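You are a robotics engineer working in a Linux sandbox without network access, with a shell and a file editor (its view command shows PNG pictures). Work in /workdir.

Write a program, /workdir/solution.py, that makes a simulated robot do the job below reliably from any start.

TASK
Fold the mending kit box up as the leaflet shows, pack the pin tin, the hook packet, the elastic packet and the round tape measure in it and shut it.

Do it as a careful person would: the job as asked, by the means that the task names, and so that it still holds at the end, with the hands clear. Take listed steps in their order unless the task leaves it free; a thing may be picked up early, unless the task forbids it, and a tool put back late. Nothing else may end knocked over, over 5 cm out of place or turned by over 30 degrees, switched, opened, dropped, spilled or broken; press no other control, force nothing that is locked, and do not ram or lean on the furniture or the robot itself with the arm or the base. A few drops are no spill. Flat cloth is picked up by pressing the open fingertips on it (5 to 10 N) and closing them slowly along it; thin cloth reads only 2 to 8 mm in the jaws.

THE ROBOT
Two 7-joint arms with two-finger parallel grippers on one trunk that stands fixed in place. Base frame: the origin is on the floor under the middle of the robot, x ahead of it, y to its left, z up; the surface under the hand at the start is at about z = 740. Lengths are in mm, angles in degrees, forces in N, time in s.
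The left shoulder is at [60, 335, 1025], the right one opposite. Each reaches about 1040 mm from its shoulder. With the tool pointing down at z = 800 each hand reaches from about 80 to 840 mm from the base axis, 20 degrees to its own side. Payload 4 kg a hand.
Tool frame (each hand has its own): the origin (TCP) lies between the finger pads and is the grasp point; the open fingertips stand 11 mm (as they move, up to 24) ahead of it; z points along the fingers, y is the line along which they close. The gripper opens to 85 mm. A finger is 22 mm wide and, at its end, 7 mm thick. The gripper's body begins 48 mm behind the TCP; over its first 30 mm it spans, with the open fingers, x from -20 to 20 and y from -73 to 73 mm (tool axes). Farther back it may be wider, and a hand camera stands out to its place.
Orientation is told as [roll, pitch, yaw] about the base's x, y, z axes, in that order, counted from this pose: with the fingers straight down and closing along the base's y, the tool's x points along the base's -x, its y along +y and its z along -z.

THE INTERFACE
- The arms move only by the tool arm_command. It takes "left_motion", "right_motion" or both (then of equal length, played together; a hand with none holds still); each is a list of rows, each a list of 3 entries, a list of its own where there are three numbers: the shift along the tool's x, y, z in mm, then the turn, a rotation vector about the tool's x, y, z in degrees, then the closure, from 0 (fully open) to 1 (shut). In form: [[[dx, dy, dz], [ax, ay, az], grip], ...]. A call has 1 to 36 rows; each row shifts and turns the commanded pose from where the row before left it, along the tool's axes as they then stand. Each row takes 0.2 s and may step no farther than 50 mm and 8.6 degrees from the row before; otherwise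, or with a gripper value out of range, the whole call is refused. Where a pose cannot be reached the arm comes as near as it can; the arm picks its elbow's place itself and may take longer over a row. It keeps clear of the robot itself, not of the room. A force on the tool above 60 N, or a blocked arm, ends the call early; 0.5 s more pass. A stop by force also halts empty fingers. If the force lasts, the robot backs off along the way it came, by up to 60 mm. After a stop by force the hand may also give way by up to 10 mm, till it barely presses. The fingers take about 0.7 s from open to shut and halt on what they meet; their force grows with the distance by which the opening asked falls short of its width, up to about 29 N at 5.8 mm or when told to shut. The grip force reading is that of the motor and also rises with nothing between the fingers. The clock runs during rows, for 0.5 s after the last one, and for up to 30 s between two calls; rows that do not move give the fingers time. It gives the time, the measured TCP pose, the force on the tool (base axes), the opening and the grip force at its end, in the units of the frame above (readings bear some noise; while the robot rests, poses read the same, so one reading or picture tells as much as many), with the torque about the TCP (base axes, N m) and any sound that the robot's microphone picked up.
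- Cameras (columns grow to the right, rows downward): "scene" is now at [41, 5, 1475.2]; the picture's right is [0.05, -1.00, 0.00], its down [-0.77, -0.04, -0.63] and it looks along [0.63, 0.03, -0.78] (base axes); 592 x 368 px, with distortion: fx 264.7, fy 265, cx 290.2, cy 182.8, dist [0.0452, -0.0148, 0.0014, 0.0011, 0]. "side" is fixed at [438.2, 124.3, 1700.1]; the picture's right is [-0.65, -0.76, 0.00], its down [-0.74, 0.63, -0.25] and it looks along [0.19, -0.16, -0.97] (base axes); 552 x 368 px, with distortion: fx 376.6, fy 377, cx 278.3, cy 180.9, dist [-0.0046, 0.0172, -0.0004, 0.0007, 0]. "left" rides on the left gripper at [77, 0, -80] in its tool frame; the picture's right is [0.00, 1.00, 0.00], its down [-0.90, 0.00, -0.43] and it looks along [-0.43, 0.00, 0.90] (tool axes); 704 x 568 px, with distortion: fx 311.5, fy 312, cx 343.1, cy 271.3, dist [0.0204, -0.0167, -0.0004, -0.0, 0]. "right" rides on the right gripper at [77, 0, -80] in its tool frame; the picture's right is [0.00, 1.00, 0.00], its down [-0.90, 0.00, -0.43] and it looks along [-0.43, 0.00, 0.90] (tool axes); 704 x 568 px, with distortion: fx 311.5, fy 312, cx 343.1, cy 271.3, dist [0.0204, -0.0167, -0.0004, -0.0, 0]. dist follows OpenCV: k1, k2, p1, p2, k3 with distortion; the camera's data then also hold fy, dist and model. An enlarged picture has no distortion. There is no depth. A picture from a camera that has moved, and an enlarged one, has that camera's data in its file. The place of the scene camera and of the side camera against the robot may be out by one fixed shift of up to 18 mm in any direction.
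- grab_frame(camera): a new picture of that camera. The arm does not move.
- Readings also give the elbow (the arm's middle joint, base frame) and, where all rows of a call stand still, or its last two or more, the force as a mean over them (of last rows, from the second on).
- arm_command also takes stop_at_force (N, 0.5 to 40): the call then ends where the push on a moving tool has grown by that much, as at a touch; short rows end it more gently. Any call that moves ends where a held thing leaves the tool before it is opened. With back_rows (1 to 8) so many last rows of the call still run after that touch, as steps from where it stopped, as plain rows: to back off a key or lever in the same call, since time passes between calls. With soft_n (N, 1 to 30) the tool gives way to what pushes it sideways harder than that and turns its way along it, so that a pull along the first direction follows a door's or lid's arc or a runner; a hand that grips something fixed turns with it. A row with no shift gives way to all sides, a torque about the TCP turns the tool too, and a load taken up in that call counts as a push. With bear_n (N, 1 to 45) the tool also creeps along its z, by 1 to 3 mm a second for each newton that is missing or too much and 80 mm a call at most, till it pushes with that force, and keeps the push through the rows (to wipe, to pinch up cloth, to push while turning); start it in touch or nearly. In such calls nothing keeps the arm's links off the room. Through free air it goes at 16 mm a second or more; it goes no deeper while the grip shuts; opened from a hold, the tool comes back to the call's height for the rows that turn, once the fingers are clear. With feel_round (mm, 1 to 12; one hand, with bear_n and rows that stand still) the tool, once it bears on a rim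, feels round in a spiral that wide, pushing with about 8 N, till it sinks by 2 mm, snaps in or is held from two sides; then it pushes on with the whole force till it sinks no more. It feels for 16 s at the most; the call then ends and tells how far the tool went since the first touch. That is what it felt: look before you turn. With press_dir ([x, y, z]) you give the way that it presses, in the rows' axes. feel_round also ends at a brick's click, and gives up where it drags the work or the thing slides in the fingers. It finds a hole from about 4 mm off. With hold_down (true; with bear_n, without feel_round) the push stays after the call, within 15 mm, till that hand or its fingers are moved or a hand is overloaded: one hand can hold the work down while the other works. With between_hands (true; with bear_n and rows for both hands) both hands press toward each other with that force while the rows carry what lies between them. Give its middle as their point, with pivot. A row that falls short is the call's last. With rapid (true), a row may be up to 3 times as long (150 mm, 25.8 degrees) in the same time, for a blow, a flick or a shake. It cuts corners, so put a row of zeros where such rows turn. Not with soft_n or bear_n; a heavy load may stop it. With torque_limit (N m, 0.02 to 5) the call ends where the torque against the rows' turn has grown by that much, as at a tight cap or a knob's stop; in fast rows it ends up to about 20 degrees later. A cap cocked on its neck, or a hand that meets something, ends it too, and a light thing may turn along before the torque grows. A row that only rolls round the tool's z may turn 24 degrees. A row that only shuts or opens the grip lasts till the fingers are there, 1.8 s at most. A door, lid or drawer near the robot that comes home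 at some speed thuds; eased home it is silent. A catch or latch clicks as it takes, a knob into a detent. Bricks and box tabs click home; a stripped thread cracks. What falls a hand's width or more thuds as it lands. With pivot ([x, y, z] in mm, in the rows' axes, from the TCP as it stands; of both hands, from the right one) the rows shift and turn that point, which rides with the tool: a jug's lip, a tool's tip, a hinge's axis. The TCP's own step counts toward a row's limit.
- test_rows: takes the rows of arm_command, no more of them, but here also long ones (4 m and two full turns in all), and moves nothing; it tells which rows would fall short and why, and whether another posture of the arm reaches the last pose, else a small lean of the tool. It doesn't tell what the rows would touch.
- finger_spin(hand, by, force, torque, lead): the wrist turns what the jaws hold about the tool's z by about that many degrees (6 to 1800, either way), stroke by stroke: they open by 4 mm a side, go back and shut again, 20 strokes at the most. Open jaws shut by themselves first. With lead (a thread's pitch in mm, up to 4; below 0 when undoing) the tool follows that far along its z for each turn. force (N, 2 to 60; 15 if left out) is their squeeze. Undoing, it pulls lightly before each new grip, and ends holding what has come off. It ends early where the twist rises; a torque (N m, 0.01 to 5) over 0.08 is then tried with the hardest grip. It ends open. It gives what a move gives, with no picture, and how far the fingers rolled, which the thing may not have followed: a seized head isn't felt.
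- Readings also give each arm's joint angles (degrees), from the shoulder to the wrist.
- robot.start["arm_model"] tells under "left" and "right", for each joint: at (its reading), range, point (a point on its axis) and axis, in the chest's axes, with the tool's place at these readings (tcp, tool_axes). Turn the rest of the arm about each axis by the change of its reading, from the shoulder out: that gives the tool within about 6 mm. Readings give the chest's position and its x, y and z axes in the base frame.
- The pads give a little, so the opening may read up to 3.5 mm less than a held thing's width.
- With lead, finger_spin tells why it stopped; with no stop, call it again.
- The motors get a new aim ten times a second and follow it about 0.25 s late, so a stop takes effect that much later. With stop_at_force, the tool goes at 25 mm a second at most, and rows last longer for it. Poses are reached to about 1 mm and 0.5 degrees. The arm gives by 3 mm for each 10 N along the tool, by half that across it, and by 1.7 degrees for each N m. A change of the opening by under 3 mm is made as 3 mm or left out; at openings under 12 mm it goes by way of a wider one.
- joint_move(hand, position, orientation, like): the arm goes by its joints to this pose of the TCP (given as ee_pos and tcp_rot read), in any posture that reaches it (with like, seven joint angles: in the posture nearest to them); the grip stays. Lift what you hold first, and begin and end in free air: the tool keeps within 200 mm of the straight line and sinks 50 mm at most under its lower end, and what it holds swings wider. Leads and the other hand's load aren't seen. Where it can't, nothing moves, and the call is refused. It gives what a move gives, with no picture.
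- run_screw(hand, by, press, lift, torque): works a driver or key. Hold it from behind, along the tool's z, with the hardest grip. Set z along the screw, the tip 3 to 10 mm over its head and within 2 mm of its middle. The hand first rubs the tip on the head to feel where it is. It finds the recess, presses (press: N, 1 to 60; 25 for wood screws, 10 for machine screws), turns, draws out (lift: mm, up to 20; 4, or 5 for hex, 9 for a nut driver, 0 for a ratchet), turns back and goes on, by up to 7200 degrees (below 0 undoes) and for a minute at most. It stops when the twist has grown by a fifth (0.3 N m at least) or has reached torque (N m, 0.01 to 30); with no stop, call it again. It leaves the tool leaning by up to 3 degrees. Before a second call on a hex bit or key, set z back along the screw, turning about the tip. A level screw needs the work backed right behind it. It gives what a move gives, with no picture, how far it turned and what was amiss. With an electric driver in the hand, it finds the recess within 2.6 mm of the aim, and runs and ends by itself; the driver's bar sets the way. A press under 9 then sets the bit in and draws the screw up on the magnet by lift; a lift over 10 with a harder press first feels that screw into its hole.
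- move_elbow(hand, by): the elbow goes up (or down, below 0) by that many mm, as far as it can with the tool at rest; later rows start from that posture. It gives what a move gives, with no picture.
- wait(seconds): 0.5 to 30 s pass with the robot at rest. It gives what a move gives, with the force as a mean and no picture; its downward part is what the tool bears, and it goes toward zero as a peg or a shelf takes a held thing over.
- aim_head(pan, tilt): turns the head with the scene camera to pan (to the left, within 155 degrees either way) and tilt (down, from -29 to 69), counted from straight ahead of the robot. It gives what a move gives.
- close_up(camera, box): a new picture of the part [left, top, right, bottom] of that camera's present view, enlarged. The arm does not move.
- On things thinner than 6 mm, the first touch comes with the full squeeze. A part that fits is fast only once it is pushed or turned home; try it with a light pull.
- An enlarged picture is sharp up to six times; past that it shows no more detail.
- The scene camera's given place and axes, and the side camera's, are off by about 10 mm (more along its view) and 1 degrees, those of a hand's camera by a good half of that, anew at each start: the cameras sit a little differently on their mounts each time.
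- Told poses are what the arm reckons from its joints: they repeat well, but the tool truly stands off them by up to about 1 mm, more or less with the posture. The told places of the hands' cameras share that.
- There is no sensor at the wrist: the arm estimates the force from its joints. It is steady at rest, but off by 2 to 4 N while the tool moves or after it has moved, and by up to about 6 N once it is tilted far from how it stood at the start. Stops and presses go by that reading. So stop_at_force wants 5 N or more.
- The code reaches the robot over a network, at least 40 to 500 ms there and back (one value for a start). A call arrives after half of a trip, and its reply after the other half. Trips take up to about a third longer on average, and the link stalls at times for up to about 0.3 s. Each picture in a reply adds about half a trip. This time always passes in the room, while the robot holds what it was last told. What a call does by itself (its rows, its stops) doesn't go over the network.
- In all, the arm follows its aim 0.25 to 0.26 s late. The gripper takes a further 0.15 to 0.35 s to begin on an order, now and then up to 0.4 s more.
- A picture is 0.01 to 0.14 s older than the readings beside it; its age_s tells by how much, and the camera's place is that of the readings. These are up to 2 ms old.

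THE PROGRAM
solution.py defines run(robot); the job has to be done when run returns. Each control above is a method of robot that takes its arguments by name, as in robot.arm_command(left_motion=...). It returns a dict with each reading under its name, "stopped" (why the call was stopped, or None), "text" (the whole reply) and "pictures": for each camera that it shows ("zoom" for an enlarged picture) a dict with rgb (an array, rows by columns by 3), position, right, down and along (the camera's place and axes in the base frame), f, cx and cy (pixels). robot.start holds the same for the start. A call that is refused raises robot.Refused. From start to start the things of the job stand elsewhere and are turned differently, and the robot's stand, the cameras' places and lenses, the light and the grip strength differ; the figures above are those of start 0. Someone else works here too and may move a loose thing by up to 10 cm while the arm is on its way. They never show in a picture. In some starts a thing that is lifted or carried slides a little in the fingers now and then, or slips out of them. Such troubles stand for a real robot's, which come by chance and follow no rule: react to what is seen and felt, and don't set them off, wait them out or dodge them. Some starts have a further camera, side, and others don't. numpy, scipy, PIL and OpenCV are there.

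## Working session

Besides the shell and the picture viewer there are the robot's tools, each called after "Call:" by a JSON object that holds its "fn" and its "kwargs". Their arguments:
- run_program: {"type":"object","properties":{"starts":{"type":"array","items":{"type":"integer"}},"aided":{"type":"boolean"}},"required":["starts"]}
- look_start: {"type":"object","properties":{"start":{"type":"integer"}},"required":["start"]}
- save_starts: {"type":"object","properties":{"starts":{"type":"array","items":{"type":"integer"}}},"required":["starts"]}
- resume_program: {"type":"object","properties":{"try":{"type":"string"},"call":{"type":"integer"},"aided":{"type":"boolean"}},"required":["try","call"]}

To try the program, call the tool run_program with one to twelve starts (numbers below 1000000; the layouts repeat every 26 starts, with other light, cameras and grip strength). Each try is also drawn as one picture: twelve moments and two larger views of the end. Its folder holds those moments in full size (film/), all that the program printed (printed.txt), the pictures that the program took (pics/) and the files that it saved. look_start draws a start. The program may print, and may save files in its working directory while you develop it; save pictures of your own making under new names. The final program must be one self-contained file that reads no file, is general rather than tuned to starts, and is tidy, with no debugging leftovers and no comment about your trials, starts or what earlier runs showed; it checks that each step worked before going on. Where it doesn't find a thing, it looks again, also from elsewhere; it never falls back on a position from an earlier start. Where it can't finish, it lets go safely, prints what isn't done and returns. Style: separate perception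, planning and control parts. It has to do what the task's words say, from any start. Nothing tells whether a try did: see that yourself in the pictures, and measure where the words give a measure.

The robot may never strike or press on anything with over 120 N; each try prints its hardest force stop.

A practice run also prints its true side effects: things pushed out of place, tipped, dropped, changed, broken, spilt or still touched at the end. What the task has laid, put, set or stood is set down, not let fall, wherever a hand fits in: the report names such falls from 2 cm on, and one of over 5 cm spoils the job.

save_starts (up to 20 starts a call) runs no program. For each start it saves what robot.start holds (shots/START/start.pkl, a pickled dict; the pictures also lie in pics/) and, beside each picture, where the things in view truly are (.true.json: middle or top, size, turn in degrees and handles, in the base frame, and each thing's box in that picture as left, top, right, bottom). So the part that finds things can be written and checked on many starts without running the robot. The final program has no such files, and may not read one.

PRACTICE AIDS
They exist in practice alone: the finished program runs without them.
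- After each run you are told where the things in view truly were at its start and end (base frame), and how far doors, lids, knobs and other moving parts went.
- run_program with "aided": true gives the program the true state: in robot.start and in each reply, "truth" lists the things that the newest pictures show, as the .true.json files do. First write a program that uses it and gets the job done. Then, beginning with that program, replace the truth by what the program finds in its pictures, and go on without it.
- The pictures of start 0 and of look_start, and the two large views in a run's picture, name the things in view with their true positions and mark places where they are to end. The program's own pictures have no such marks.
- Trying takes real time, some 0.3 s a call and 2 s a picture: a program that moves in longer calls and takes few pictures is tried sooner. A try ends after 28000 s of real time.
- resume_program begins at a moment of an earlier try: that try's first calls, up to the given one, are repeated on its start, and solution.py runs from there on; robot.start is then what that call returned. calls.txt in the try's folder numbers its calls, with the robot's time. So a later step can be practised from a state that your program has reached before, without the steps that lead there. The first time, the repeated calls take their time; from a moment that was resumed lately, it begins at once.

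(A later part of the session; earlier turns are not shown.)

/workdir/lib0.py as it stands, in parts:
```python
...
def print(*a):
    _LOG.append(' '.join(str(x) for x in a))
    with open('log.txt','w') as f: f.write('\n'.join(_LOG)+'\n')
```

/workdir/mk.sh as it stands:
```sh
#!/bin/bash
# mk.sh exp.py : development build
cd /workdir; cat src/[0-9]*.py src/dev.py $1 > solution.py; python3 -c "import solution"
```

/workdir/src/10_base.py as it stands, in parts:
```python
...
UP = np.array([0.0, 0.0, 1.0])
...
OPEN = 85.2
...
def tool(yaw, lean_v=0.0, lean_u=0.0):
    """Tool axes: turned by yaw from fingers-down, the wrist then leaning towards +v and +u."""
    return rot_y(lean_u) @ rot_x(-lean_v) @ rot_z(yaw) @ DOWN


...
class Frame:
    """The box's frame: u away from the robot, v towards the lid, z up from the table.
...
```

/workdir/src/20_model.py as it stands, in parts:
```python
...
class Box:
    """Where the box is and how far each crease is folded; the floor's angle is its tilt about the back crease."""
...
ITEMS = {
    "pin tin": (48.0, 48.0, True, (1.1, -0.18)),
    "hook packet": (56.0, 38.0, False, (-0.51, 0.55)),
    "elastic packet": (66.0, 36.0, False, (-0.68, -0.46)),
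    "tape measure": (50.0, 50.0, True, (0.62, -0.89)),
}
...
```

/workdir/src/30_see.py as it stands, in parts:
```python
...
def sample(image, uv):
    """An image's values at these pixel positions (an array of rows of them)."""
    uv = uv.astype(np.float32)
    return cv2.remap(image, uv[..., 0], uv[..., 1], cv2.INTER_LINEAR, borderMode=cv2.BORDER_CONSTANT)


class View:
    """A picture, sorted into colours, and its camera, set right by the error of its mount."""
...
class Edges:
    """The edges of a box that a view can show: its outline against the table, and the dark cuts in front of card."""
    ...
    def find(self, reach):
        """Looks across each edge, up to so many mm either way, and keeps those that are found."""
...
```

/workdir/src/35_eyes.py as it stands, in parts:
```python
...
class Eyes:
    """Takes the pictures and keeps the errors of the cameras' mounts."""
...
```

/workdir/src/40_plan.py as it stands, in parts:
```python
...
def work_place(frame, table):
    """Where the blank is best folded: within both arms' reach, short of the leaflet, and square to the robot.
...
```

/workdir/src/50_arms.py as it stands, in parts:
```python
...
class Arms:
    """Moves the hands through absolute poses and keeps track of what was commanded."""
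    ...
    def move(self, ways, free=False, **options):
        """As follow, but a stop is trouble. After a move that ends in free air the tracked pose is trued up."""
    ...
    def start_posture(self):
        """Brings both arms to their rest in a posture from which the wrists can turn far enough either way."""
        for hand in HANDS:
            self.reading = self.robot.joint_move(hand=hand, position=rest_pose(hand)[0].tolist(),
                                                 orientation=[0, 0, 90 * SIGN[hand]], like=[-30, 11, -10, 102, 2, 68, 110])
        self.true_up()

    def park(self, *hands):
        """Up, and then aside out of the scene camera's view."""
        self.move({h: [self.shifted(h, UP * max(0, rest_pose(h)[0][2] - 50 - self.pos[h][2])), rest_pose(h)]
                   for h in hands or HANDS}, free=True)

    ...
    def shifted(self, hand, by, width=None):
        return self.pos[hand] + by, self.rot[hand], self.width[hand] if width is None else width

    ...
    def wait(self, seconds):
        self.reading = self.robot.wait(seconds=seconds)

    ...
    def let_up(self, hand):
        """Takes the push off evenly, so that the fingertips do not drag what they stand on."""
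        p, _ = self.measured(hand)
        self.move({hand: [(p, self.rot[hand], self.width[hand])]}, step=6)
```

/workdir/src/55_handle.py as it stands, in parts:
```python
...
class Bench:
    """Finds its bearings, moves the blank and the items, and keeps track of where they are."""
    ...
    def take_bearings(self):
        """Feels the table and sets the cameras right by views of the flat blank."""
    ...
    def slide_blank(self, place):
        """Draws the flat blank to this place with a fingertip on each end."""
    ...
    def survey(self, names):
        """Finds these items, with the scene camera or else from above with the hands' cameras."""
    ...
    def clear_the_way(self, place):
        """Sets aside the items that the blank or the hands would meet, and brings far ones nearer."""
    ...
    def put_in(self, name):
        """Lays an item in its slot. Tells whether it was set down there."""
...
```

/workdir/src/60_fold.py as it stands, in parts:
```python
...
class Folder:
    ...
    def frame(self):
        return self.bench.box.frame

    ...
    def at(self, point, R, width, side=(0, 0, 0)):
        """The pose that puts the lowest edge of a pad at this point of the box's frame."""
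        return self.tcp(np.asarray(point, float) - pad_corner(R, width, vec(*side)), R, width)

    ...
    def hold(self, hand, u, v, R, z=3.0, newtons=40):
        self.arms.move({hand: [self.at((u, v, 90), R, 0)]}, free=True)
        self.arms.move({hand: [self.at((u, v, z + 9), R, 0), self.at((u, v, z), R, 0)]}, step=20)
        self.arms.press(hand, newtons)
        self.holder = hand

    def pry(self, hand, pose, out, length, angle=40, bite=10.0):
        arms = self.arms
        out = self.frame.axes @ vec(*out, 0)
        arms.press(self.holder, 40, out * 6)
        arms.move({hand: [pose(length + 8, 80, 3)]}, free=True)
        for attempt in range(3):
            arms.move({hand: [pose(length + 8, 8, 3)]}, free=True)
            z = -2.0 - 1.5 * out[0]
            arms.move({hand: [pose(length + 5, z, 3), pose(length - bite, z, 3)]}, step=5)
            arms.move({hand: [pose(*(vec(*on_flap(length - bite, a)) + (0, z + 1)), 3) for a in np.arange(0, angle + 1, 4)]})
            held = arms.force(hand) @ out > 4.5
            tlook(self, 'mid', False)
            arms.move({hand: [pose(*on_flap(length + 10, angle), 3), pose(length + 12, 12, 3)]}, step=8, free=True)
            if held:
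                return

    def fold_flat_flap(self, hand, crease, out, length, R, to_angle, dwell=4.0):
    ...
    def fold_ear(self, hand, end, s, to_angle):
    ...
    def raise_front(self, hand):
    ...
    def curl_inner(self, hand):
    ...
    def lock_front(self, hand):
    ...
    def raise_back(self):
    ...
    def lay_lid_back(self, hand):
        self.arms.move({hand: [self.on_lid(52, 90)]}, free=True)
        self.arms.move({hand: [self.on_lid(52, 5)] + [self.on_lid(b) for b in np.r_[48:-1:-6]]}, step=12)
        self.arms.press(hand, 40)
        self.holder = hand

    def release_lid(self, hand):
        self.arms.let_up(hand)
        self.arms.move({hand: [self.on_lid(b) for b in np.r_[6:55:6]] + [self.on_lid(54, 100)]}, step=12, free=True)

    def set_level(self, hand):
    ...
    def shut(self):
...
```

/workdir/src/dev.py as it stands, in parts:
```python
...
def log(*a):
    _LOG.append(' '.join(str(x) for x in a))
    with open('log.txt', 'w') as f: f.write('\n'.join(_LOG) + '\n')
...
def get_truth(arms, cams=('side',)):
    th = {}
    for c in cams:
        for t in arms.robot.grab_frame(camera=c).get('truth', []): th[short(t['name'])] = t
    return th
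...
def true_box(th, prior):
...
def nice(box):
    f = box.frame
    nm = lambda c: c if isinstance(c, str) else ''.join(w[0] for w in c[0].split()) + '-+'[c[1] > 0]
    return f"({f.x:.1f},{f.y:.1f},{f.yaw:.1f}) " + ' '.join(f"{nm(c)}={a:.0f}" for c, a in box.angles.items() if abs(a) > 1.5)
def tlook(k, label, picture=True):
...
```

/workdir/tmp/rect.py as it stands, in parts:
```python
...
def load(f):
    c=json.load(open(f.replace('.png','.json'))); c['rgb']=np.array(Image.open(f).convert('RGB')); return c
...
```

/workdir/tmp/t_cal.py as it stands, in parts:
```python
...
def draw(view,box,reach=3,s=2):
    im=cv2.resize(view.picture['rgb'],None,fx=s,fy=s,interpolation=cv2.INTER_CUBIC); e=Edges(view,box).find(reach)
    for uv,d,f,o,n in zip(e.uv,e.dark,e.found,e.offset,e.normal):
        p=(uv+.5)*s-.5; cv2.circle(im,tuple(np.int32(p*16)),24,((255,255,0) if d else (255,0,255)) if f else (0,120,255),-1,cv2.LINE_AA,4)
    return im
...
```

```bash
cd /workdir && python3 - <<'E'
s=open('/workdir/src/60_fold.py').read()
L=s.split('\n')
drop={67,114,131,151,214,253,257,259,261,268}
L=[l for i,l in enumerate(L,1) if i not in drop]
s='\n'.join(L).replace("tlook(self, 'mid', False)","tpeek(self)")
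open('/workdir/src/60_fold.py','w').write(s)
E
cat >> src/dev.py <<'E'
def tpeek(k):
    th = get_truth(k.arms, ('scene',)); log('   peek', nice(true_box(th, k.bench.box)))
E
cat > exp.py <<'E'
def run(robot):
    arms = Arms(robot); arms.start_posture(); eyes = Eyes(robot); b = Bench(arms, eyes)
    b.take_bearings()
    place = work_place(b.box.frame, b.table)
    b.clear_the_way(place)
    b.slide_blank(place)
    k = Folder(b); L, F = k.frame.lid_hand, k.frame.front_hand
    _pk.dump(dict(mounts=eyes.mounts, table=(b.table.z, b.table.edge, b.table.top, b.table.leaflet), items=b.items), open('state.pkl', 'wb'))
    def look(label):
        tlook(k, label)
    def aside(h, R=None):
        if h == F: arms.move({F: [arms.shifted(F, UP * max(0, 850 - arms.pos[F][2])), k.at((0, -270, 150), tool(-110, -35), 0)]}, free=True)
        else: arms.move({L: [arms.shifted(L, UP * max(0, 880 - arms.pos[L][2])), k.at((0, 380, 190), tool(110, 35), 0)]}, free=True)
    try:
        look('flat')
        k.hold(L, 0, 60, tool(90, 40))
        for s in (-1, 1):
            k.fold_flat_flap(F, (86.5 * s, 12), (s, 0), 48.5, tool(-90, -40), 160)
            aside(F); look('side')
        for s in (1, -1):
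            k.fold_ear(F, 'front', s, 153)
            aside(F); look('fear')
        arms.move({F: [k.at((0, -150, 120), tool(-180), OPEN)]}, free=True)
        arms.let_up(L); arms.move({L: [arms.shifted(L, UP * 20)]})
        k.hold(L, 0, 30, tool(90, 40))
        k.raise_front(F); look('raised')
        k.curl_inner(F); look('curled')
        k.lock_front(F)
        arms.move({F: [arms.shifted(F, 0, 30)]})
        arms.move({F: [arms.shifted(F, UP * 70)]}, free=True)
        arms.move({F: [arms.shifted(F, 0, 0)]}); tpeek(k)
        arms.move({F: [k.at((0, -71, 58), tool(-180), 0)]}, step=10)
        arms.move({F: [k.at((0, -71, 36), tool(-180), 0)]}, step=4, still=2)
        arms.move({F: [k.at((0, -71, 70), tool(-180), 0)]}, step=10)
        arms.let_up(L); aside(L); aside(F); look('locked')
        k.hold(F, 0, -73, tool(-180, -45), z=52, newtons=30)
        for s in (1, -1):
            k.fold_ear(L, 'back', s, 150)
            aside(L); look('bear')
        arms.let_up(F); arms.move({F: [arms.shifted(F, UP * 40)]}, free=True)
        k.raise_back()
        aside(F); aside(L); look('back')
        k.lay_lid_back(F); look('laid')
        for s in (-1, 1):
            k.fold_flat_flap(L, (82 * s, 213), (s, 0), 41, tool(90, 35), 158)
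            aside(L); look('wing')
        arms.move({L: [k.at((60, 330, 130), tool(180), OPEN)]}, free=True)
        k.fold_flat_flap(L, (0, 268.6), (0, 1), 40, tool(180), 97, dwell=2)
        aside(L); look('flap')
        k.release_lid(F)
        arms.park(); look('released')
        k.set_level(F)
        arms.park(); look('level')
        for name in ITEMS:
            for _ in range(3):
                b.survey([name])
                if b.put_in(name): break
                arms.park()
            arms.park(); look('packed')
        k.shut()
        aside(F); aside(L); look('tucked')
        R = tool(-180, -20)
        arms.move({F: [k.at((0, -110, 130), R, 0), k.at((0, -50, 110), R, 0)]}, free=True)
        arms.move({F: [k.at((0, -50, 80), R, 0), k.at((0, -50, 50), R, 0)]}, step=5)
        arms.wait(3)
        arms.move({F: [k.at((0, -50, 80), R, 0)]}, step=10)
        arms.park(); look('shut')
    except Trouble as e:
        log('TROUBLE', e); print('TROUBLE', e); look('trouble')
E
./mk.sh exp.py
```

```text
(no output)
```

Call:
{"fn": "run_program", "kwargs": {"starts": [7,17,12], "aided": true}}

```text
start 7: the program ran to its end; ended at 814 s after 473 calls; force stops 0; side effects: none; picture: runs/035_start7/film.png
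truly, at the start (base frame, mm): mending kit box middle [589.0, 69.0, 741.0], turned -142.0 degrees; pin tin middle [776.0, -447.0, 749.0], turned -173.0 degrees; mending kit box inside top [591.0, 68.0, 743.0], turned -142.0 degrees; hook packet middle [852.0, -282.0, 749.0], turned 168.0 degrees; elastic packet middle [501.0, 393.0, 749.0], turned 150.0 degrees; round tape measure middle [785.0, 262.0, 749.0], turned 60.0 degrees; mending kit box inner wall middle [492.0, 192.0, 741.0], turned to 0.0 degrees (shut 90.0, open 0.0); mending kit box wall top middle [509.0, 171.0, 741.0], turned to -0.0 degrees (shut 90.0, open 0.0); mending kit box front wall middle [527.0, 149.0, 741.0], turned to -0.0 degrees (shut 90.0, open 0.0); mending kit box left front ear middle [613.0, 218.0, 741.0], turned to -0.0 degrees (shut 90.0, open 0.0); mending kit box right back ear middle [565.0, -79.0, 741.0], turned to 0.0 degrees (shut 90.0, open 0.0); mending kit box right lid wing middle [635.0, -150.0, 741.0], turned to 0.0 degrees (shut 90.0, open 0.0); mending kit box right front ear middle [439.0, 81.0, 741.0], turned to -0.0 degrees (shut 90.0, open 0.0); mending kit box right side middle [502.0, 0.0, 741.0], turned to 0.0 degrees (shut 90.0, open 0.0); mending kit box left side middle [677.0, 138.0, 741.0], turned to 0.0 degrees (shut 90.0, open 0.0); mending kit box lid middle [712.0, -85.0, 741.0], turned to 0.0 degrees (shut 90.0, open 0.0)
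truly, at the end (base frame, mm): mending kit box middle [548.0, 46.0, 741.0], turned -178.0 degrees; mending kit box inside top [548.0, 45.0, 743.0], turned -178.0 degrees; round tape measure middle [584.0, 10.0, 752.0], turned 46.0 degrees; mending kit box wall top middle [545.0, 120.0, 790.0], turned to 93.0 degrees (shut 90.0, open 0.0); mending kit box front wall middle [545.0, 123.0, 766.0], turned to 89.4 degrees (shut 90.0, open 0.0)
truly, parts that move: mending kit box inner wall turns from 90 (shut) to 0 (open) degrees: 0 at the start, 0 to 109.4 on the way, 86.2 at the end; mending kit box wall top turns from 90 (shut) to 0 (open) degrees: -0 at the start, -0.6 to 98.1 on the way, 93 at the end; mending kit box front wall turns from 90 (shut) to 0 (open) degrees: -0 at the start, -0 to 90.5 on the way, 89.4 at the end; mending kit box left front ear turns from 90 (shut) to 0 (open) degrees: -0 at the start, -77.2 to 152.8 on the way, 89.6 at the end; mending kit box right back ear turns from 90 (shut) to 0 (open) degrees: 0 at the start, -77.5 to 148.5 on the way, 89.5 at the end; mending kit box right lid wing turns from 90 (shut) to 0 (open) degrees: 0 at the start, 0 to 157.7 on the way, 91.3 at the end; mending kit box right front ear turns from 90 (shut) to 0 (open) degrees: -0 at the start, -77.5 to 153.8 on the way, 89.6 at the end; mending kit box right side turns from 90 (shut) to 0 (open) degrees: 0 at the start, 0 to 160.7 on the way, 90.4 at the end

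start 17: the program ran to its end; ended at 909 s after 439 calls; force stops 0; side effects: none; picture: runs/035_start17/film.png
truly, at the start (base frame, mm): mending kit box middle [646.0, 76.0, 741.0], turned -12.0 degrees; pin tin middle [569.0, -191.0, 749.0], turned -22.0 degrees; mending kit box inside top [647.0, 78.0, 743.0], turned -12.0 degrees; hook packet middle [672.0, -341.0, 749.0], turned 31.0 degrees; elastic packet middle [766.0, 426.0, 749.0], turned -121.0 degrees; round tape measure middle [856.0, 333.0, 749.0], turned -48.0 degrees; mending kit box left front ear middle [516.0, 0.0, 741.0], turned to -0.0 degrees (shut 90.0, open 0.0); mending kit box inner wall middle [613.0, -76.0, 741.0], turned to 0.0 degrees (shut 90.0, open 0.0); mending kit box wall top middle [619.0, -50.0, 741.0], turned to -0.0 degrees (shut 90.0, open 0.0); mending kit box front wall middle [625.0, -22.0, 741.0], turned to -0.0 degrees (shut 90.0, open 0.0); mending kit box left side middle [538.0, 101.0, 741.0], turned to 0.0 degrees (shut 90.0, open 0.0); mending kit box right front ear middle [733.0, -48.0, 741.0], turned to -0.0 degrees (shut 90.0, open 0.0)
truly, at the end (base frame, mm): mending kit box middle [575.0, -48.0, 741.0], turned 1.0 degrees; mending kit box inside top [575.0, -47.0, 743.0], turned 1.0 degrees; round tape measure middle [607.0, -15.0, 752.0], turned -62.0 degrees; mending kit box wall top middle [576.0, -122.0, 790.0], turned to 93.2 degrees (shut 90.0, open 0.0)
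truly, parts that move: mending kit box left front ear turns from 90 (shut) to 0 (open) degrees: -0 at the start, -77 to 153.6 on the way, 89.6 at the end; mending kit box inner wall turns from 90 (shut) to 0 (open) degrees: 0 at the start, 0 to 109.6 on the way, 86 at the end; mending kit box wall top turns from 90 (shut) to 0 (open) degrees: -0 at the start, -0.1 to 98.6 on the way, 93.2 at the end; mending kit box front wall turns from 90 (shut) to 0 (open) degrees: -0 at the start, -0 to 90.5 on the way, 89.4 at the end; mending kit box left side turns from 90 (shut) to 0 (open) degrees: 0 at the start, -0.6 to 160.5 on the way, 90.3 at the end; mending kit box right front ear turns from 90 (shut) to 0 (open) degrees: -0 at the start, -77.3 to 152.8 on the way, 89.6 at the end; mending kit box left lid wing turns from 90 (shut) to 0 (open) degrees: 0 at the start, -0.2 to 156.3 on the way, 91.4 at the end; mending kit box left back ear turns from 90 (shut) to 0 (open) degrees: 0 at the start, -76.9 to 151.2 on the way, 89.5 at the end

start 12: the program ran to its end; ended at 773 s after 447 calls; force stops 0; side effects: none; picture: runs/035_start12/film.png
truly, at the start (base frame, mm): mending kit box middle [604.0, 60.0, 741.0], turned 10.0 degrees; pin tin middle [401.0, -24.0, 749.0], turned 120.0 degrees; mending kit box inside top [604.0, 62.0, 743.0], turned 10.0 degrees; hook packet middle [705.0, -347.0, 749.0], turned -35.0 degrees; elastic packet middle [386.0, 276.0, 749.0], turned 62.0 degrees; round tape measure middle [415.0, 483.0, 749.0], turned 124.0 degrees; mending kit box lid flap middle [552.0, 344.0, 741.0], turned to 0.0 degrees (shut 90.0, open 0.0); mending kit box lid middle [568.0, 254.0, 741.0], turned to 0.0 degrees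 (shut 90.0, open 0.0); mending kit box left lid wing middle [469.0, 239.0, 741.0], turned to 0.0 degrees (shut 90.0, open 0.0); mending kit box left front ear middle [513.0, -60.0, 741.0], turned to -0.0 degrees (shut 90.0, open 0.0); mending kit box left side middle [495.0, 40.0, 741.0], turned to 0.0 degrees (shut 90.0, open 0.0); mending kit box right lid wing middle [667.0, 276.0, 741.0], turned to 0.0 degrees (shut 90.0, open 0.0); mending kit box back wall middle [586.0, 160.0, 741.0], turned to -0.0 degrees (shut 90.0, open 0.0); mending kit box left back ear middle [477.0, 139.0, 741.0], turned to 0.0 degrees (shut 90.0, open 0.0); mending kit box front wall middle [622.0, -39.0, 741.0], turned to -0.0 degrees (shut 90.0, open 0.0); mending kit box wall top middle [627.0, -67.0, 741.0], turned to -0.0 degrees (shut 90.0, open 0.0)
truly, at the end (base frame, mm): mending kit box middle [529.0, -48.0, 741.0], turned 0.0 degrees; mending kit box inside top [529.0, -46.0, 743.0], turned 0.0 degrees; round tape measure middle [563.0, -14.0, 752.0], turned 109.0 degrees; mending kit box wall top middle [529.0, -121.0, 790.0], turned to 91.8 degrees (shut 90.0, open 0.0); mending kit box front wall middle [529.0, -125.0, 766.0], turned to 89.4 degrees (shut 90.0, open 0.0); mending kit box inner wall middle [529.0, -117.0, 766.0], turned to 87.4 degrees (shut 90.0, open 0.0)
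truly, parts that move: mending kit box lid flap turns from 90 (shut) to 0 (open) degrees: 0 at the start, 0 to 108.9 on the way, 84.6 at the end; mending kit box lid turns from 90 (shut) to 0 (open) degrees: 0 at the start, -0.9 to 95.1 on the way, 95 at the end; mending kit box left lid wing turns from 90 (shut) to 0 (open) degrees: 0 at the start, 0 to 157.8 on the way, 91.2 at the end; mending kit box left front ear turns from 90 (shut) to 0 (open) degrees: -0 at the start, -78.1 to 153.9 on the way, 89.6 at the end; mending kit box left side turns from 90 (shut) to 0 (open) degrees: 0 at the start, 0 to 160.8 on the way, 90.6 at the end; mending kit box right lid wing turns from 90 (shut) to 0 (open) degrees: 0 at the start, 0 to 158.5 on the way, 91.7 at the end; mending kit box back wall turns from 90 (shut) to 0 (open) degrees: -0 at the start, -1 to 90.5 on the way, 87.6 at the end; mending kit box left back ear turns from 90 (shut) to 0 (open) degrees: 0 at the start, -78 to 149.3 on the way, 89.5 at the end
```

```bash
cd /workdir; for s in 7 17 12; do echo == $s; grep -E 'LOOK|TROUB|heard|left the tool|out of reach' runs/035_start$s/log.txt | cut -c1-200; cat runs/035_start$s/printed.txt | head -3; done
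```

```text
== 7
   LOOK flat (549.3,43.9,-0.3) 
   LOOK side (550.2,43.7,-0.4) fe-=-43 be-=-43 s-=94
   LOOK side (549.3,44.3,0.2) fe-=-43 s+=94 be-=-43 s-=94 be+=-43
   LOOK fear (551.8,45.1,0.0) fe+=88 fe-=-43 s+=90 be-=-43 s-=94 be+=-43
   LOOK fear (550.5,45.3,1.3) fe+=88 fe-=89 s+=90 be-=-43 s-=90 be+=-43
   LOOK raised (551.2,45.2,1.4) inner=9 front=37 fe+=89 fe-=89 s+=90 be-=-43 s-=90 be+=-43
   LOOK curled (551.2,45.4,1.2) inner=16 rim=56 front=51 fe+=90 fe-=90 s+=90 be-=-43 s-=90 be+=-43
t376 l [551,105,788] e[0.6,1.3,19.6] F[-2,0,2] w37 stopped in row 15 (left hand): the held thing left the tool; the commanded pose is now the measured one 
t394 l [550,114,815] e[0.4,-2.0,14.3] F[-6,2,23] w0  ['heard: click, click']
   LOOK locked (551.0,45.7,1.3) inner=85 rim=94 front=89 fe+=90 fe-=90 s+=90 be-=-43 s-=90 be+=-43
   LOOK bear (548.2,36.8,1.7) inner=85 rim=94 front=89 fe+=90 fe-=90 s+=91 be-=-43 s-=90 be+=89
   LOOK bear (545.9,36.8,1.5) inner=85 rim=94 front=89 fe+=90 fe-=90 s+=91 be-=87 s-=90 be+=89
   LOOK back (545.7,47.5,1.3) inner=87 rim=92 front=89 fe+=90 fe-=90 s+=91 be-=87 s-=90 be+=89
   LOOK laid (545.7,35.5,1.6) inner=87 rim=92 front=89 fe+=90 fe-=90 s+=91 floor=35 back=35 be-=86 s-=90 be+=89
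   LOOK wing (545.7,35.5,1.6) inner=87 rim=92 front=89 fe+=90 fe-=90 w-=92 s+=91 floor=35 back=35 be-=86 s-=90 be+=89
   LOOK wing (545.8,35.4,1.5) inner=87 rim=92 front=89 fe+=90 fe-=90 w-=92 w+=92 s+=91 floor=35 back=35 be-=86 s-=90 be+=89
   LOOK flap (545.8,35.4,1.5) inner=87 flap=52 rim=92 front=89 fe+=90 fe-=90 w-=92 w+=92 s+=91 floor=35 back=35 be-=86 s-=90 be+=89
   LOOK released (545.6,35.6,1.6) inner=87 flap=52 rim=92 front=89 fe+=90 fe-=90 w-=92 w+=92 s+=91 floor=35 back=35 be-=86 s-=90 be+=89
   LOOK level (545.7,37.1,1.6) inner=87 flap=52 rim=92 front=89 fe+=90 fe-=90 w-=92 w+=92 s+=91 back=35 be-=86 s-=90 be+=89
   LOOK packed (545.2,36.4,1.6) inner=87 flap=52 rim=92 front=89 fe+=90 fe-=90 w-=92 w+=92 s+=91 back=35 be-=86 s-=90 be+=89
   LOOK packed (545.1,39.5,1.5) inner=87 flap=52 rim=93 front=89 fe+=90 fe-=90 w-=92 w+=92 s+=91 back=35 be-=86 s-=90 be+=89
   LOOK packed (545.7,40.6,1.7) inner=87 flap=52 rim=93 front=89 fe+=90 fe-=90 w-=92 w+=92 s+=91 back=35 be-=86 s-=90 be+=89
   LOOK packed (547.9,40.5,2.0) inner=87 flap=52 rim=93 front=89 fe+=90 fe-=90 w-=92 w+=92 s+=91 back=35 be-=86 s-=90 be+=89
t784 l [544,141,819] e[0.5,-12.9,-2.5] F[1,-1,-1] w0 stopped in row 4 (right hand): the held thing left the tool; the commanded pose is now the measured one 
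   LOOK tucked (548.1,46.4,2.3) inner=86 flap=85 rim=93 front=89 lid=95 fe+=90 fe-=90 w-=91 w+=91 s+=90 back=88 be-=86 s-=90 be+=89
   LOOK shut (548.0,46.2,2.2) inner=86 flap=85 rim=93 front=89 lid=95 fe+=90 fe-=90 w-=91 w+=91 s+=90 back=88 be-=86 s-=90 be+=89
== 17
   LOOK flat (573.2,-43.7,0.9) 
   LOOK side (573.0,-43.7,1.4) fe-=-43 be-=-43 s-=95
   LOOK side (571.4,-44.3,0.7) fe-=-43 s+=95 be-=-43 s-=95 be+=-43
   LOOK fear (573.3,-45.6,0.7) fe+=89 fe-=-43 s+=90 be-=-43 s-=94 be+=-43
   LOOK fear (572.3,-46.3,-0.2) fe+=89 fe-=89 s+=90 be-=-43 s-=90 be+=-43
   LOOK raised (572.6,-46.5,-0.3) inner=9 rim=3 front=38 fe+=89 fe-=89 s+=90 be-=-43 s-=90 be+=-43
   LOOK curled (572.6,-46.4,-0.3) inner=17 rim=57 front=52 fe+=89 fe-=90 s+=90 be-=-43 s-=90 be+=-43
t424 r [572,-117,815] e[-0.1,0.4,14.6] F[-9,-1,25] w0  ['heard: click, click']
   LOOK locked (572.6,-46.7,-0.4) inner=85 rim=94 front=89 fe+=90 fe-=90 s+=90 be-=-43 s-=90 be+=-43
   LOOK bear (573.1,-44.0,-0.7) inner=85 rim=94 front=90 fe+=90 fe-=90 s+=90 be-=-43 s-=90 be+=88
   LOOK bear (574.5,-37.2,1.1) inner=86 rim=94 front=89 fe+=90 fe-=90 s+=90 be-=89 s-=90 be+=88
   LOOK back (573.9,-48.5,0.8) inner=87 rim=92 front=89 fe+=90 fe-=90 s+=90 be-=89 s-=90 be+=88
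   LOOK laid (573.8,-36.5,1.1) inner=87 rim=92 front=89 fe+=90 fe-=90 s+=90 floor=36 back=36 be-=88 s-=90 be+=88
   LOOK wing (573.6,-36.4,1.0) inner=87 rim=92 front=89 fe+=90 fe-=90 w-=92 s+=90 floor=36 back=36 be-=88 s-=90 be+=88
   LOOK wing (573.9,-35.9,1.2) inner=87 rim=92 front=89 fe+=90 fe-=90 w-=92 w+=93 s+=90 floor=36 back=36 be-=88 s-=90 be+=88
   LOOK flap (574.4,-35.9,1.3) flap=54 inner=87 rim=92 front=89 fe+=90 fe-=90 w-=92 w+=93 s+=90 floor=36 back=36 be-=88 s-=90 be+=88
   LOOK released (574.1,-35.7,1.3) flap=54 inner=87 rim=92 front=89 fe+=90 fe-=90 w-=92 w+=93 s+=90 floor=36 back=36 be-=88 s-=90 be+=88
   LOOK level (574.3,-38.2,1.1) flap=54 inner=87 rim=92 front=89 fe+=90 fe-=90 w-=92 w+=93 s+=90 back=36 be-=88 s-=90 be+=88
   LOOK packed (574.5,-37.9,1.3) flap=54 inner=87 rim=92 front=89 fe+=90 fe-=90 w-=92 w+=93 s+=90 back=36 be-=88 s-=90 be+=88
   LOOK packed (574.1,-38.8,1.4) flap=54 inner=87 rim=92 front=89 fe+=90 fe-=90 w-=92 w+=93 s+=90 back=36 be-=88 s-=90 be+=88
   LOOK packed (574.4,-42.3,0.8) flap=54 inner=87 rim=92 front=89 fe+=90 fe-=90 w-=92 w+=93 s+=90 back=36 be-=88 s-=90 be+=88
   LOOK packed (574.4,-42.3,0.8) flap=54 inner=87 rim=92 front=89 fe+=90 fe-=90 w-=92 w+=93 s+=90 back=36 be-=88 s-=90 be+=88
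t872 r [576,-143,819] e[-0.1,12.6,-3.0] F[1,3,2] w0 stopped in row 4 (left hand): the held thing left the tool; the commanded pose is now the measured one 
   LOOK tucked (574.9,-48.4,0.9) flap=85 inner=86 rim=93 front=89 lid=95 fe+=90 fe-=90 w-=91 w+=93 s+=90 back=88 be-=88 s-=90 be+=88
   LOOK shut (575.0,-47.9,0.7) flap=85 inner=86 rim=93 front=89 lid=95 fe+=90 fe-=90 w-=91 w+=93 s+=90 back=88 be-=88 s-=90 be+=88
== 12
   LOOK flat (538.7,-44.9,1.7) 
   LOOK side (538.6,-44.9,2.0) fe-=-43 s-=94 be-=-43
   LOOK side (536.6,-45.6,1.1) fe-=-43 s-=94 be-=-43 be+=-43 s+=94
   LOOK fear (538.2,-46.4,0.6) fe-=-43 fe+=88 s-=94 be-=-43 be+=-43 s+=90
   LOOK fear (536.8,-47.6,-0.6) fe-=89 fe+=88 s-=90 be-=-43 be+=-43 s+=90
   LOOK raised (536.6,-46.7,-0.3) inner=8 rim=3 front=37 fe-=89 fe+=89 s-=90 be-=-43 be+=-43 s+=90
   LOOK curled (536.6,-46.8,-0.3) inner=18 rim=57 front=52 fe-=89 fe+=89 s-=90 be-=-43 be+=-43 s+=90
t337 r [536,-117,815] e[-0.1,0.8,14.8] F[-9,-4,29] w0  ['heard: click, click']
   LOOK locked (535.6,-46.4,-0.5) inner=85 rim=94 front=89 fe-=90 fe+=90 s-=90 be-=-43 be+=-43 s+=90
   LOOK bear (529.9,-38.8,-0.0) inner=85 rim=94 front=89 fe-=90 fe+=90 s-=90 be-=-43 be+=88 s+=90
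   LOOK bear (528.5,-38.7,0.3) inner=85 rim=94 front=89 fe-=90 fe+=90 s-=91 be-=88 be+=88 s+=90
   LOOK back (528.1,-50.5,0.0) inner=88 rim=92 front=89 fe-=90 fe+=90 s-=91 be-=88 be+=88 s+=90
   LOOK laid (528.2,-38.6,0.0) inner=88 rim=92 front=89 fe-=90 fe+=90 s-=91 floor=36 back=36 be-=87 be+=88 s+=90
   LOOK wing (528.2,-38.6,0.0) inner=88 rim=92 front=89 fe-=90 fe+=90 w-=92 s-=91 floor=36 back=36 be-=87 be+=88 s+=90
   LOOK wing (528.2,-38.3,0.0) inner=88 rim=92 front=89 fe-=90 fe+=90 w+=92 w-=92 s-=91 floor=36 back=36 be-=87 be+=88 s+=90
   LOOK flap (528.4,-38.3,0.1) inner=88 flap=53 rim=92 front=89 fe-=90 fe+=90 w+=92 w-=92 s-=91 floor=36 back=36 be-=87 be+=88 s+=90
   LOOK released (528.4,-37.8,0.1) inner=88 flap=53 rim=92 front=89 fe-=90 fe+=90 w+=92 w-=92 s-=91 floor=35 back=36 be-=87 be+=88 s+=90
   LOOK level (528.6,-38.9,0.2) inner=88 flap=53 rim=92 front=89 fe-=90 fe+=90 w+=92 w-=92 s-=91 back=36 be-=87 be+=88 s+=90
   LOOK packed (528.6,-38.9,0.2) inner=88 flap=53 rim=92 front=89 fe-=90 fe+=90 w+=92 w-=92 s-=91 back=36 be-=87 be+=88 s+=90
t616 r [660,-288,795] e[168.7,-219.2,-35.3] F[0,-1,0] w33 stopped in row 9 (right hand): the held thing left the tool; the commanded pose is now the measured one 
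   LOOK packed (528.5,-40.3,0.2) inner=88 flap=53 rim=92 front=89 fe-=90 fe+=90 w+=92 w-=92 s-=91 back=36 be-=87 be+=88 s+=90
   LOOK packed (529.0,-41.3,0.0) inner=88 flap=53 rim=92 front=89 fe-=90 fe+=90 w+=92 w-=92 s-=91 back=36 be-=87 be+=88 s+=90
   LOOK packed (529.0,-41.3,-0.1) inner=88 flap=53 rim=92 front=89 fe-=90 fe+=90 w+=92 w-=92 s-=91 back=36 be-=87 be+=88 s+=90
t743 r [529,-147,819] e[0.4,7.7,-2.2] F[1,3,-1] w0 stopped in row 5 (left hand): the held thing left the tool; the commanded pose is now the measured one 
   LOOK tucked (529.5,-47.7,-0.2) inner=87 flap=85 rim=92 front=89 lid=95 fe-=90 fe+=90 w+=92 w-=91 s-=91 back=88 be-=87 be+=88 s+=90
   LOOK shut (529.0,-47.8,-0.0) inner=87 flap=85 rim=92 front=89 lid=95 fe-=90 fe+=90 w+=92 w-=91 s-=91 back=88 be-=87 be+=88 s+=90
```

View /workdir/runs/035_start12/film.png

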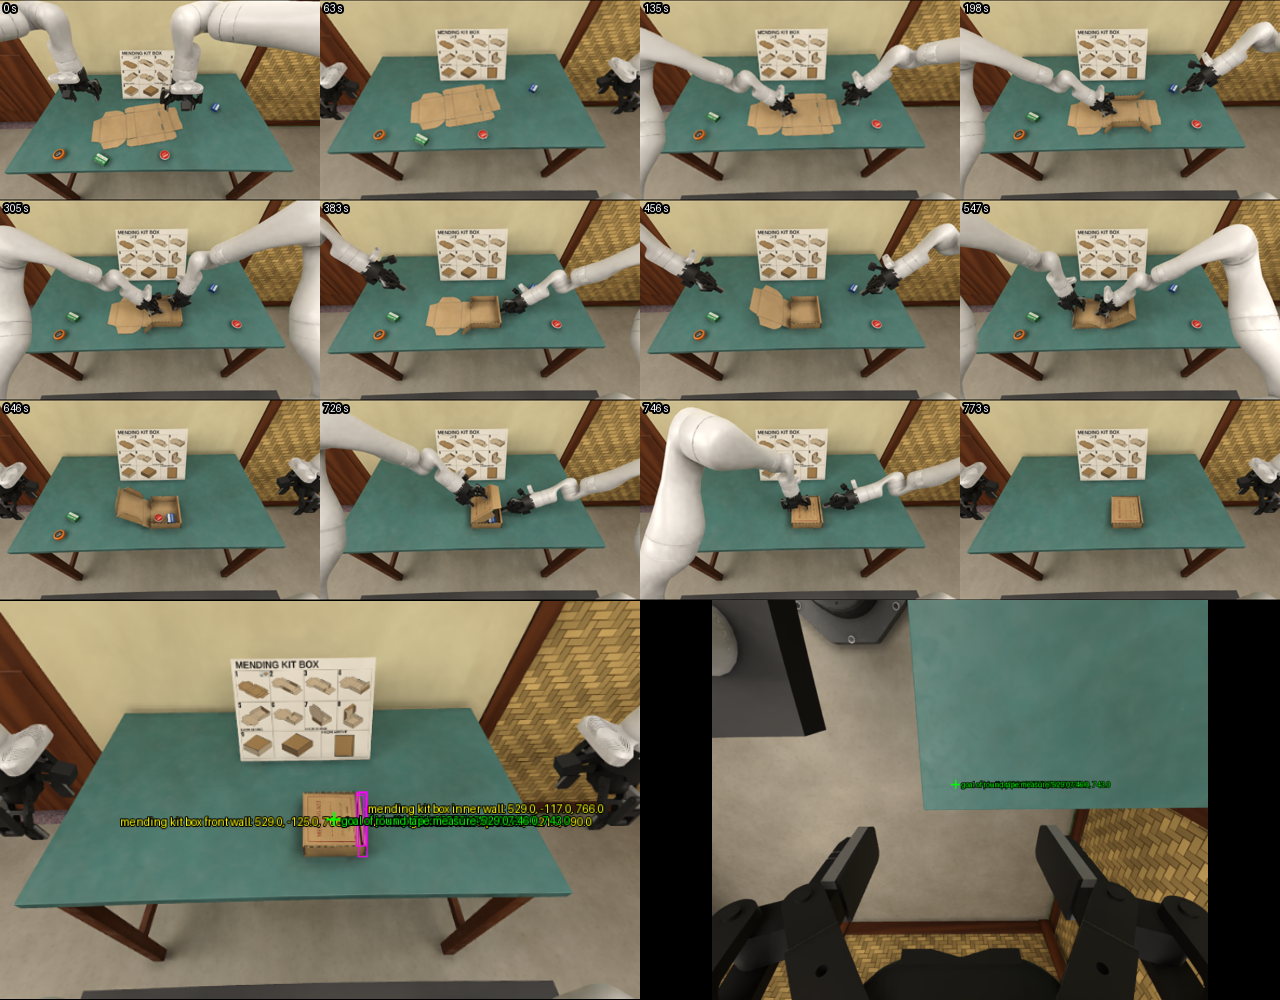

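```bash
cd /workdir
cat > tmp/t_look.py <<'E'
exec(open('/workdir/tmp/t_cal.py').read().split("if __name__")[0])
from PIL import Image
def looks(d):
    for f in sorted(glob.glob(d+'/L*.pkl')):
        r=pickle.load(open(f,'rb')); r['label']=f.split('_')[-1][:-4]
        r['box']=Box(Frame(*r['frame'][:4],r['z']),r['angles']); r['view']=View(r['picture'],r['mount']); yield r
def grid(ims,cols,w,out='/workdir/tmp/a.png'):
    ims=[cv2.resize(i,(w,int(i.shape[0]*w/i.shape[1])),interpolation=cv2.INTER_AREA) for i in ims]; h=max(i.shape[0] for i in ims)
    W=np.zeros((h*((len(ims)+cols-1)//cols),w*cols,3),np.uint8)
    for k,i in enumerate(ims): W[k//cols*h:k//cols*h+i.shape[0],k%cols*w:k%cols*w+w]=i
    Image.fromarray(W).save(out)
if __name__=='__main__':
    R=list(looks(sys.argv[1])); pick=[int(a) for a in sys.argv[2].split(',')]
    print([(i,r['label']) for i,r in enumerate(R)], R[0]['picture']['rgb'].shape)
    grid([draw(R[i]['view'],R[i]['box']) for i in pick],int(sys.argv[3]),int(sys.argv[4]))
E
python3 tmp/t_look.py runs/035_start12 2,4,5,6,7,9 2 800
```

```text
[(0, 'flat'), (1, 'side'), (2, 'side'), (3, 'fear'), (4, 'fear'), (5, 'raised'), (6, 'curled'), (7, 'locked'), (8, 'bear'), (9, 'bear'), (10, 'back'), (11, 'laid'), (12, 'wing'), (13, 'wing'), (14, 'flap'), (15, 'released'), (16, 'level'), (17, 'packed'), (18, 'packed'), (19, 'packed'), (20, 'packed'), (21, 'tucked'), (22, 'shut')] (373, 592, 3)
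```

View /workdir/tmp/a.png

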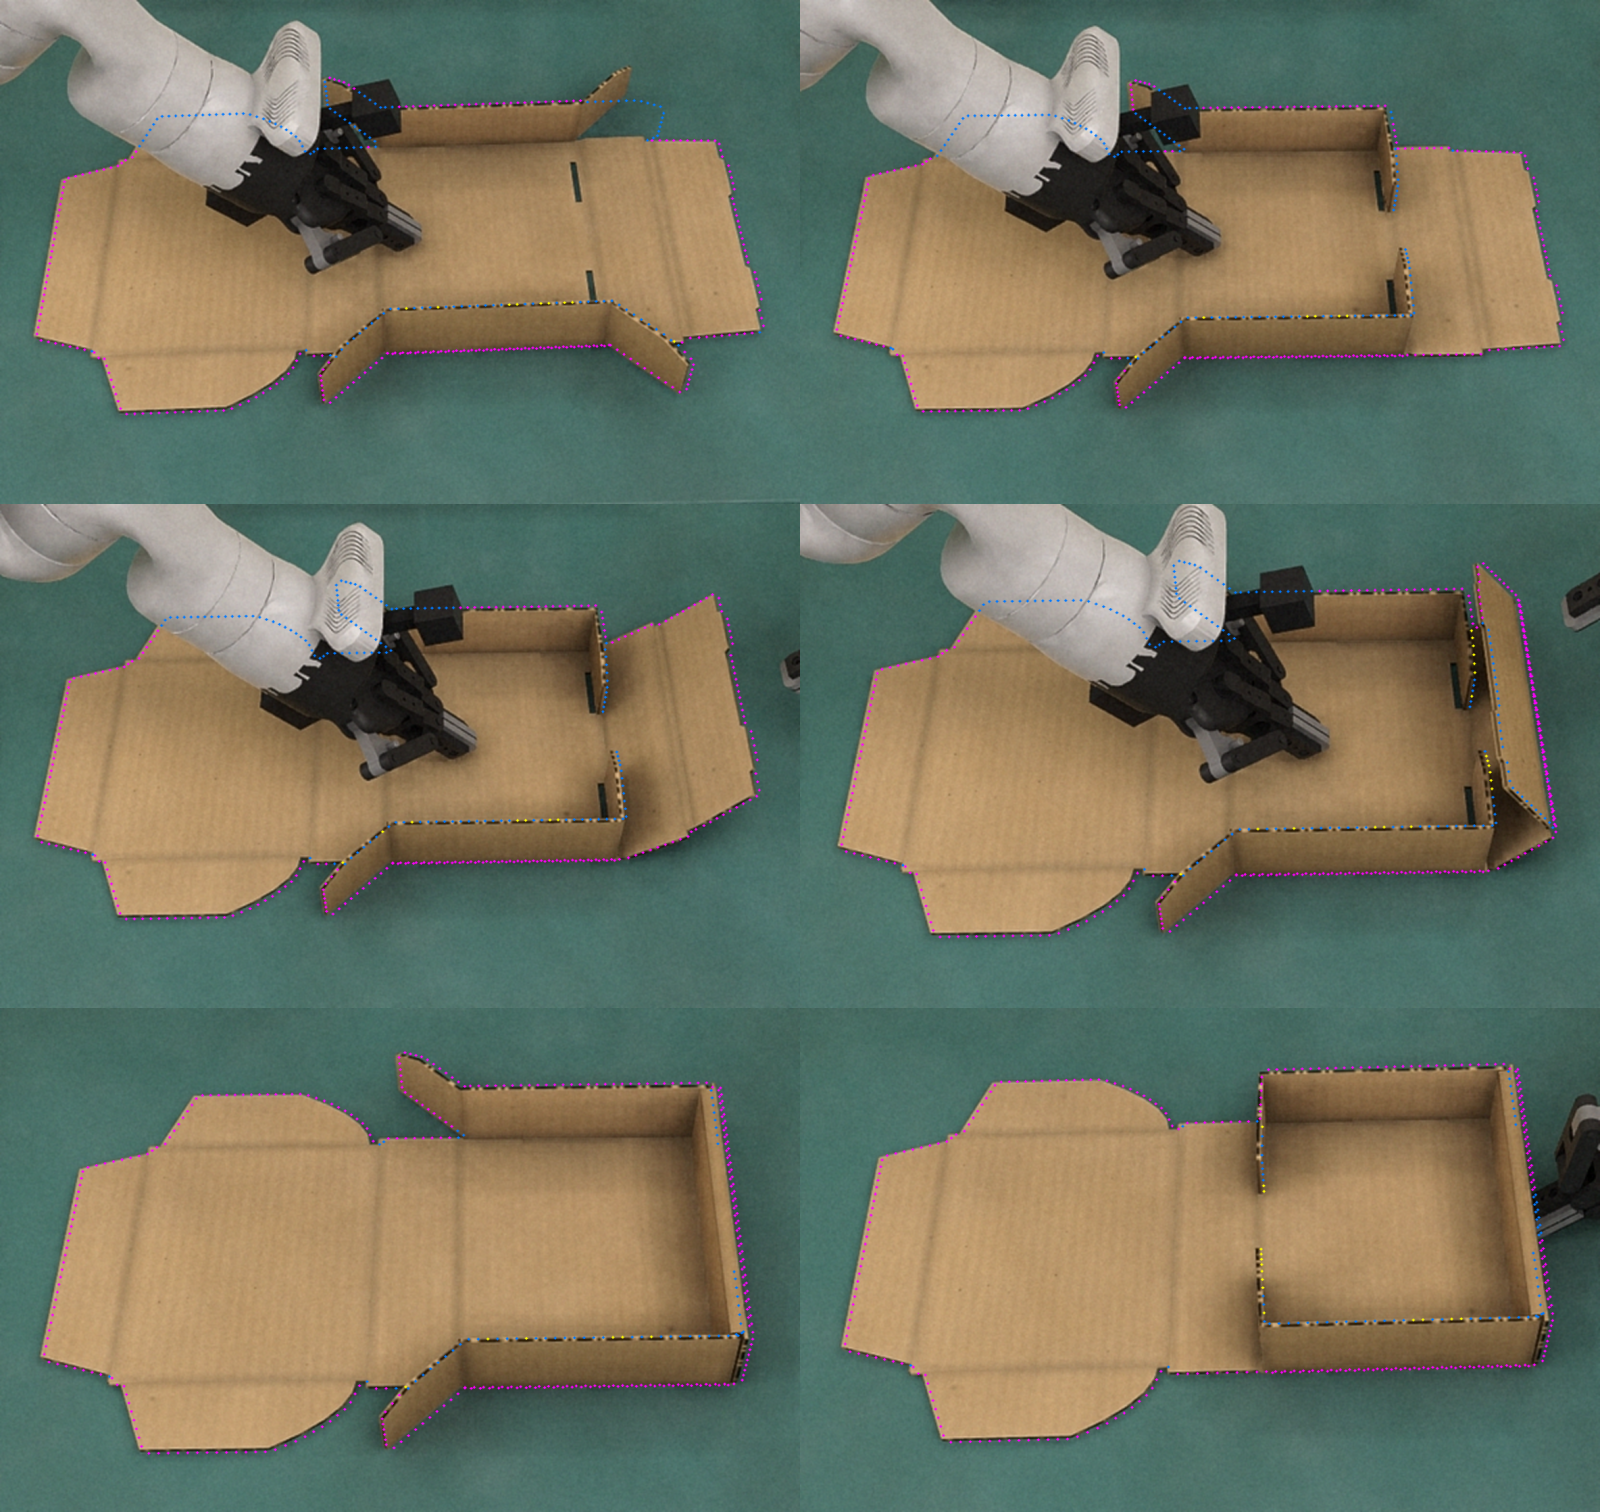

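```bash
cd /workdir && cat > tmp/t_dark.py <<'E'
exec(open('/workdir/tmp/t_look.py').read().split("if __name__")[0])
np.set_printoptions(linewidth=200,precision=2,suppress=True)
for st in (12,7,17):
    r=list(looks('runs/035_start%d'%st))[9]; v=r['view']
    for pan in (("side",-1),("back ear",-1),("back ear",1)):
        e=Edges(v,r['box'],[pan]); d=e.dark
        if not d.any(): print(pan,'none'); continue
        steps=np.arange(-7,7.1,1.0); lines=e.uv[d][:,None]+e.normal[d][:,None]*steps[:,None]
        red=np.mean([sample(v.red,lines+e.tangent[d][:,None]*s) for s in np.linspace(-5,5,5)],axis=0)
        print(st,pan,d.sum(),'red',red.mean(0).round(0),'card',sample(v.mask['card'],lines).mean(0)[::2], 'found',e.find(3).found[d].sum())
E
python3 tmp/t_dark.py
```

```text
Traceback (most recent call last):
  File "/workdir/tmp/t_dark.py", line 1, in <module>
    exec(open('/workdir/tmp/t_look.py').read().split("if __name__")[0])
    ~~~~^^^^^^^^^^^^^^^^^^^^^^^^^^^^^^^^^^^^^^^^^^^^^^^^^^^^^^^^^^^^^^^
  File "<string>", line 1
    exec(open('/workdir/tmp/t_cal.py').read().split("
                                                    ^
SyntaxError: unterminated string literal (detected at line 1)
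```

```bash
cd /workdir && python3 - <<'E'
a=open('tmp/t_cal.py').read().split("if __name__")[0]
b=open('tmp/t_look.py').read().split('\n',1)[1]
lib,main=b.split("if __name__")
open('tmp/lib.py','w').write(a+lib+"np.set_printoptions(linewidth=200,precision=2,suppress=True)\n")
open('tmp/t_look.py','w').write("exec(open('/workdir/tmp/lib.py').read())\nif __name__"+main)
s=open('tmp/t_dark.py').read().split('\n',1)[1]
open('tmp/t_dark.py','w').write("exec(open('/workdir/tmp/lib.py').read())\n"+s)
E
python3 tmp/t_dark.py; python3 tmp/t_look.py runs/035_start7 10,13,14,16,20,22 2 800
```

```text
12 ('side', -1) 29 red [127. 128. 130. 130. 134. 113. 102. 145. 124. 127. 128. 130. 133. 135. 138.] card [1. 1. 1. 1. 1. 1. 1. 1.] found 4
12 ('back ear', -1) 11 red [152. 150. 149. 148. 144. 141. 135. 139. 130.  86. 105. 132. 136. 140. 145.] card [1. 1. 1. 1. 1. 1. 1. 1.] found 8
12 ('back ear', 1) 10 red [112. 109. 106. 107. 107. 105. 109. 115. 125.  89.  76.  91.  96. 100. 106.] card [1. 1. 1. 1. 1. 1. 1. 1.] found 3
7 ('side', -1) 29 red [115. 116. 117. 118. 118. 120. 111.  86. 125. 121. 122. 125. 128. 131. 133.] card [1. 1. 1. 1. 1. 1. 1. 1.] found 8
7 ('back ear', -1) 11 red [125. 125. 123. 119. 115. 112. 104. 115. 111.  80. 122. 140. 140. 141. 143.] card [1. 1. 1. 1. 1. 1. 1. 1.] found 5
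7 ('back ear', 1) 10 red [ 81.  78.  77.  77.  83.  87.  86. 104.  89.  70. 103. 114. 117. 121. 124.] card [1. 1. 1. 1. 1. 1. 1. 1.] found 2
17 ('side', -1) 29 red [110. 111. 110. 111. 105.  67. 106.  90.  87.  89.  91.  91.  92.  94.  96.] card [1. 1. 1. 1. 1. 1. 1. 1.] found 4
17 ('back ear', -1) 10 red [121. 120. 119. 118. 118. 118. 117. 121.  77.  64. 103. 103. 104. 107. 111.] card [1. 1. 1. 1. 1. 1. 1. 1.] found 6
17 ('back ear', 1) 10 red [ 79.  78.  77.  77.  78.  81. 115. 123.  84.  58.  59.  60.  64.  69.  75.] card [1.   1.   1.   1.   1.   0.94 0.93 0.94] found 3
[(0, 'flat'), (1, 'side'), (2, 'side'), (3, 'fear'), (4, 'fear'), (5, 'raised'), (6, 'curled'), (7, 'locked'), (8, 'bear'), (9, 'bear'), (10, 'back'), (11, 'laid'), (12, 'wing'), (13, 'wing'), (14, 'flap'), (15, 'released'), (16, 'level'), (17, 'packed'), (18, 'packed'), (19, 'packed'), (20, 'packed'), (21, 'tucked'), (22, 'shut')] (373, 592, 3)
```

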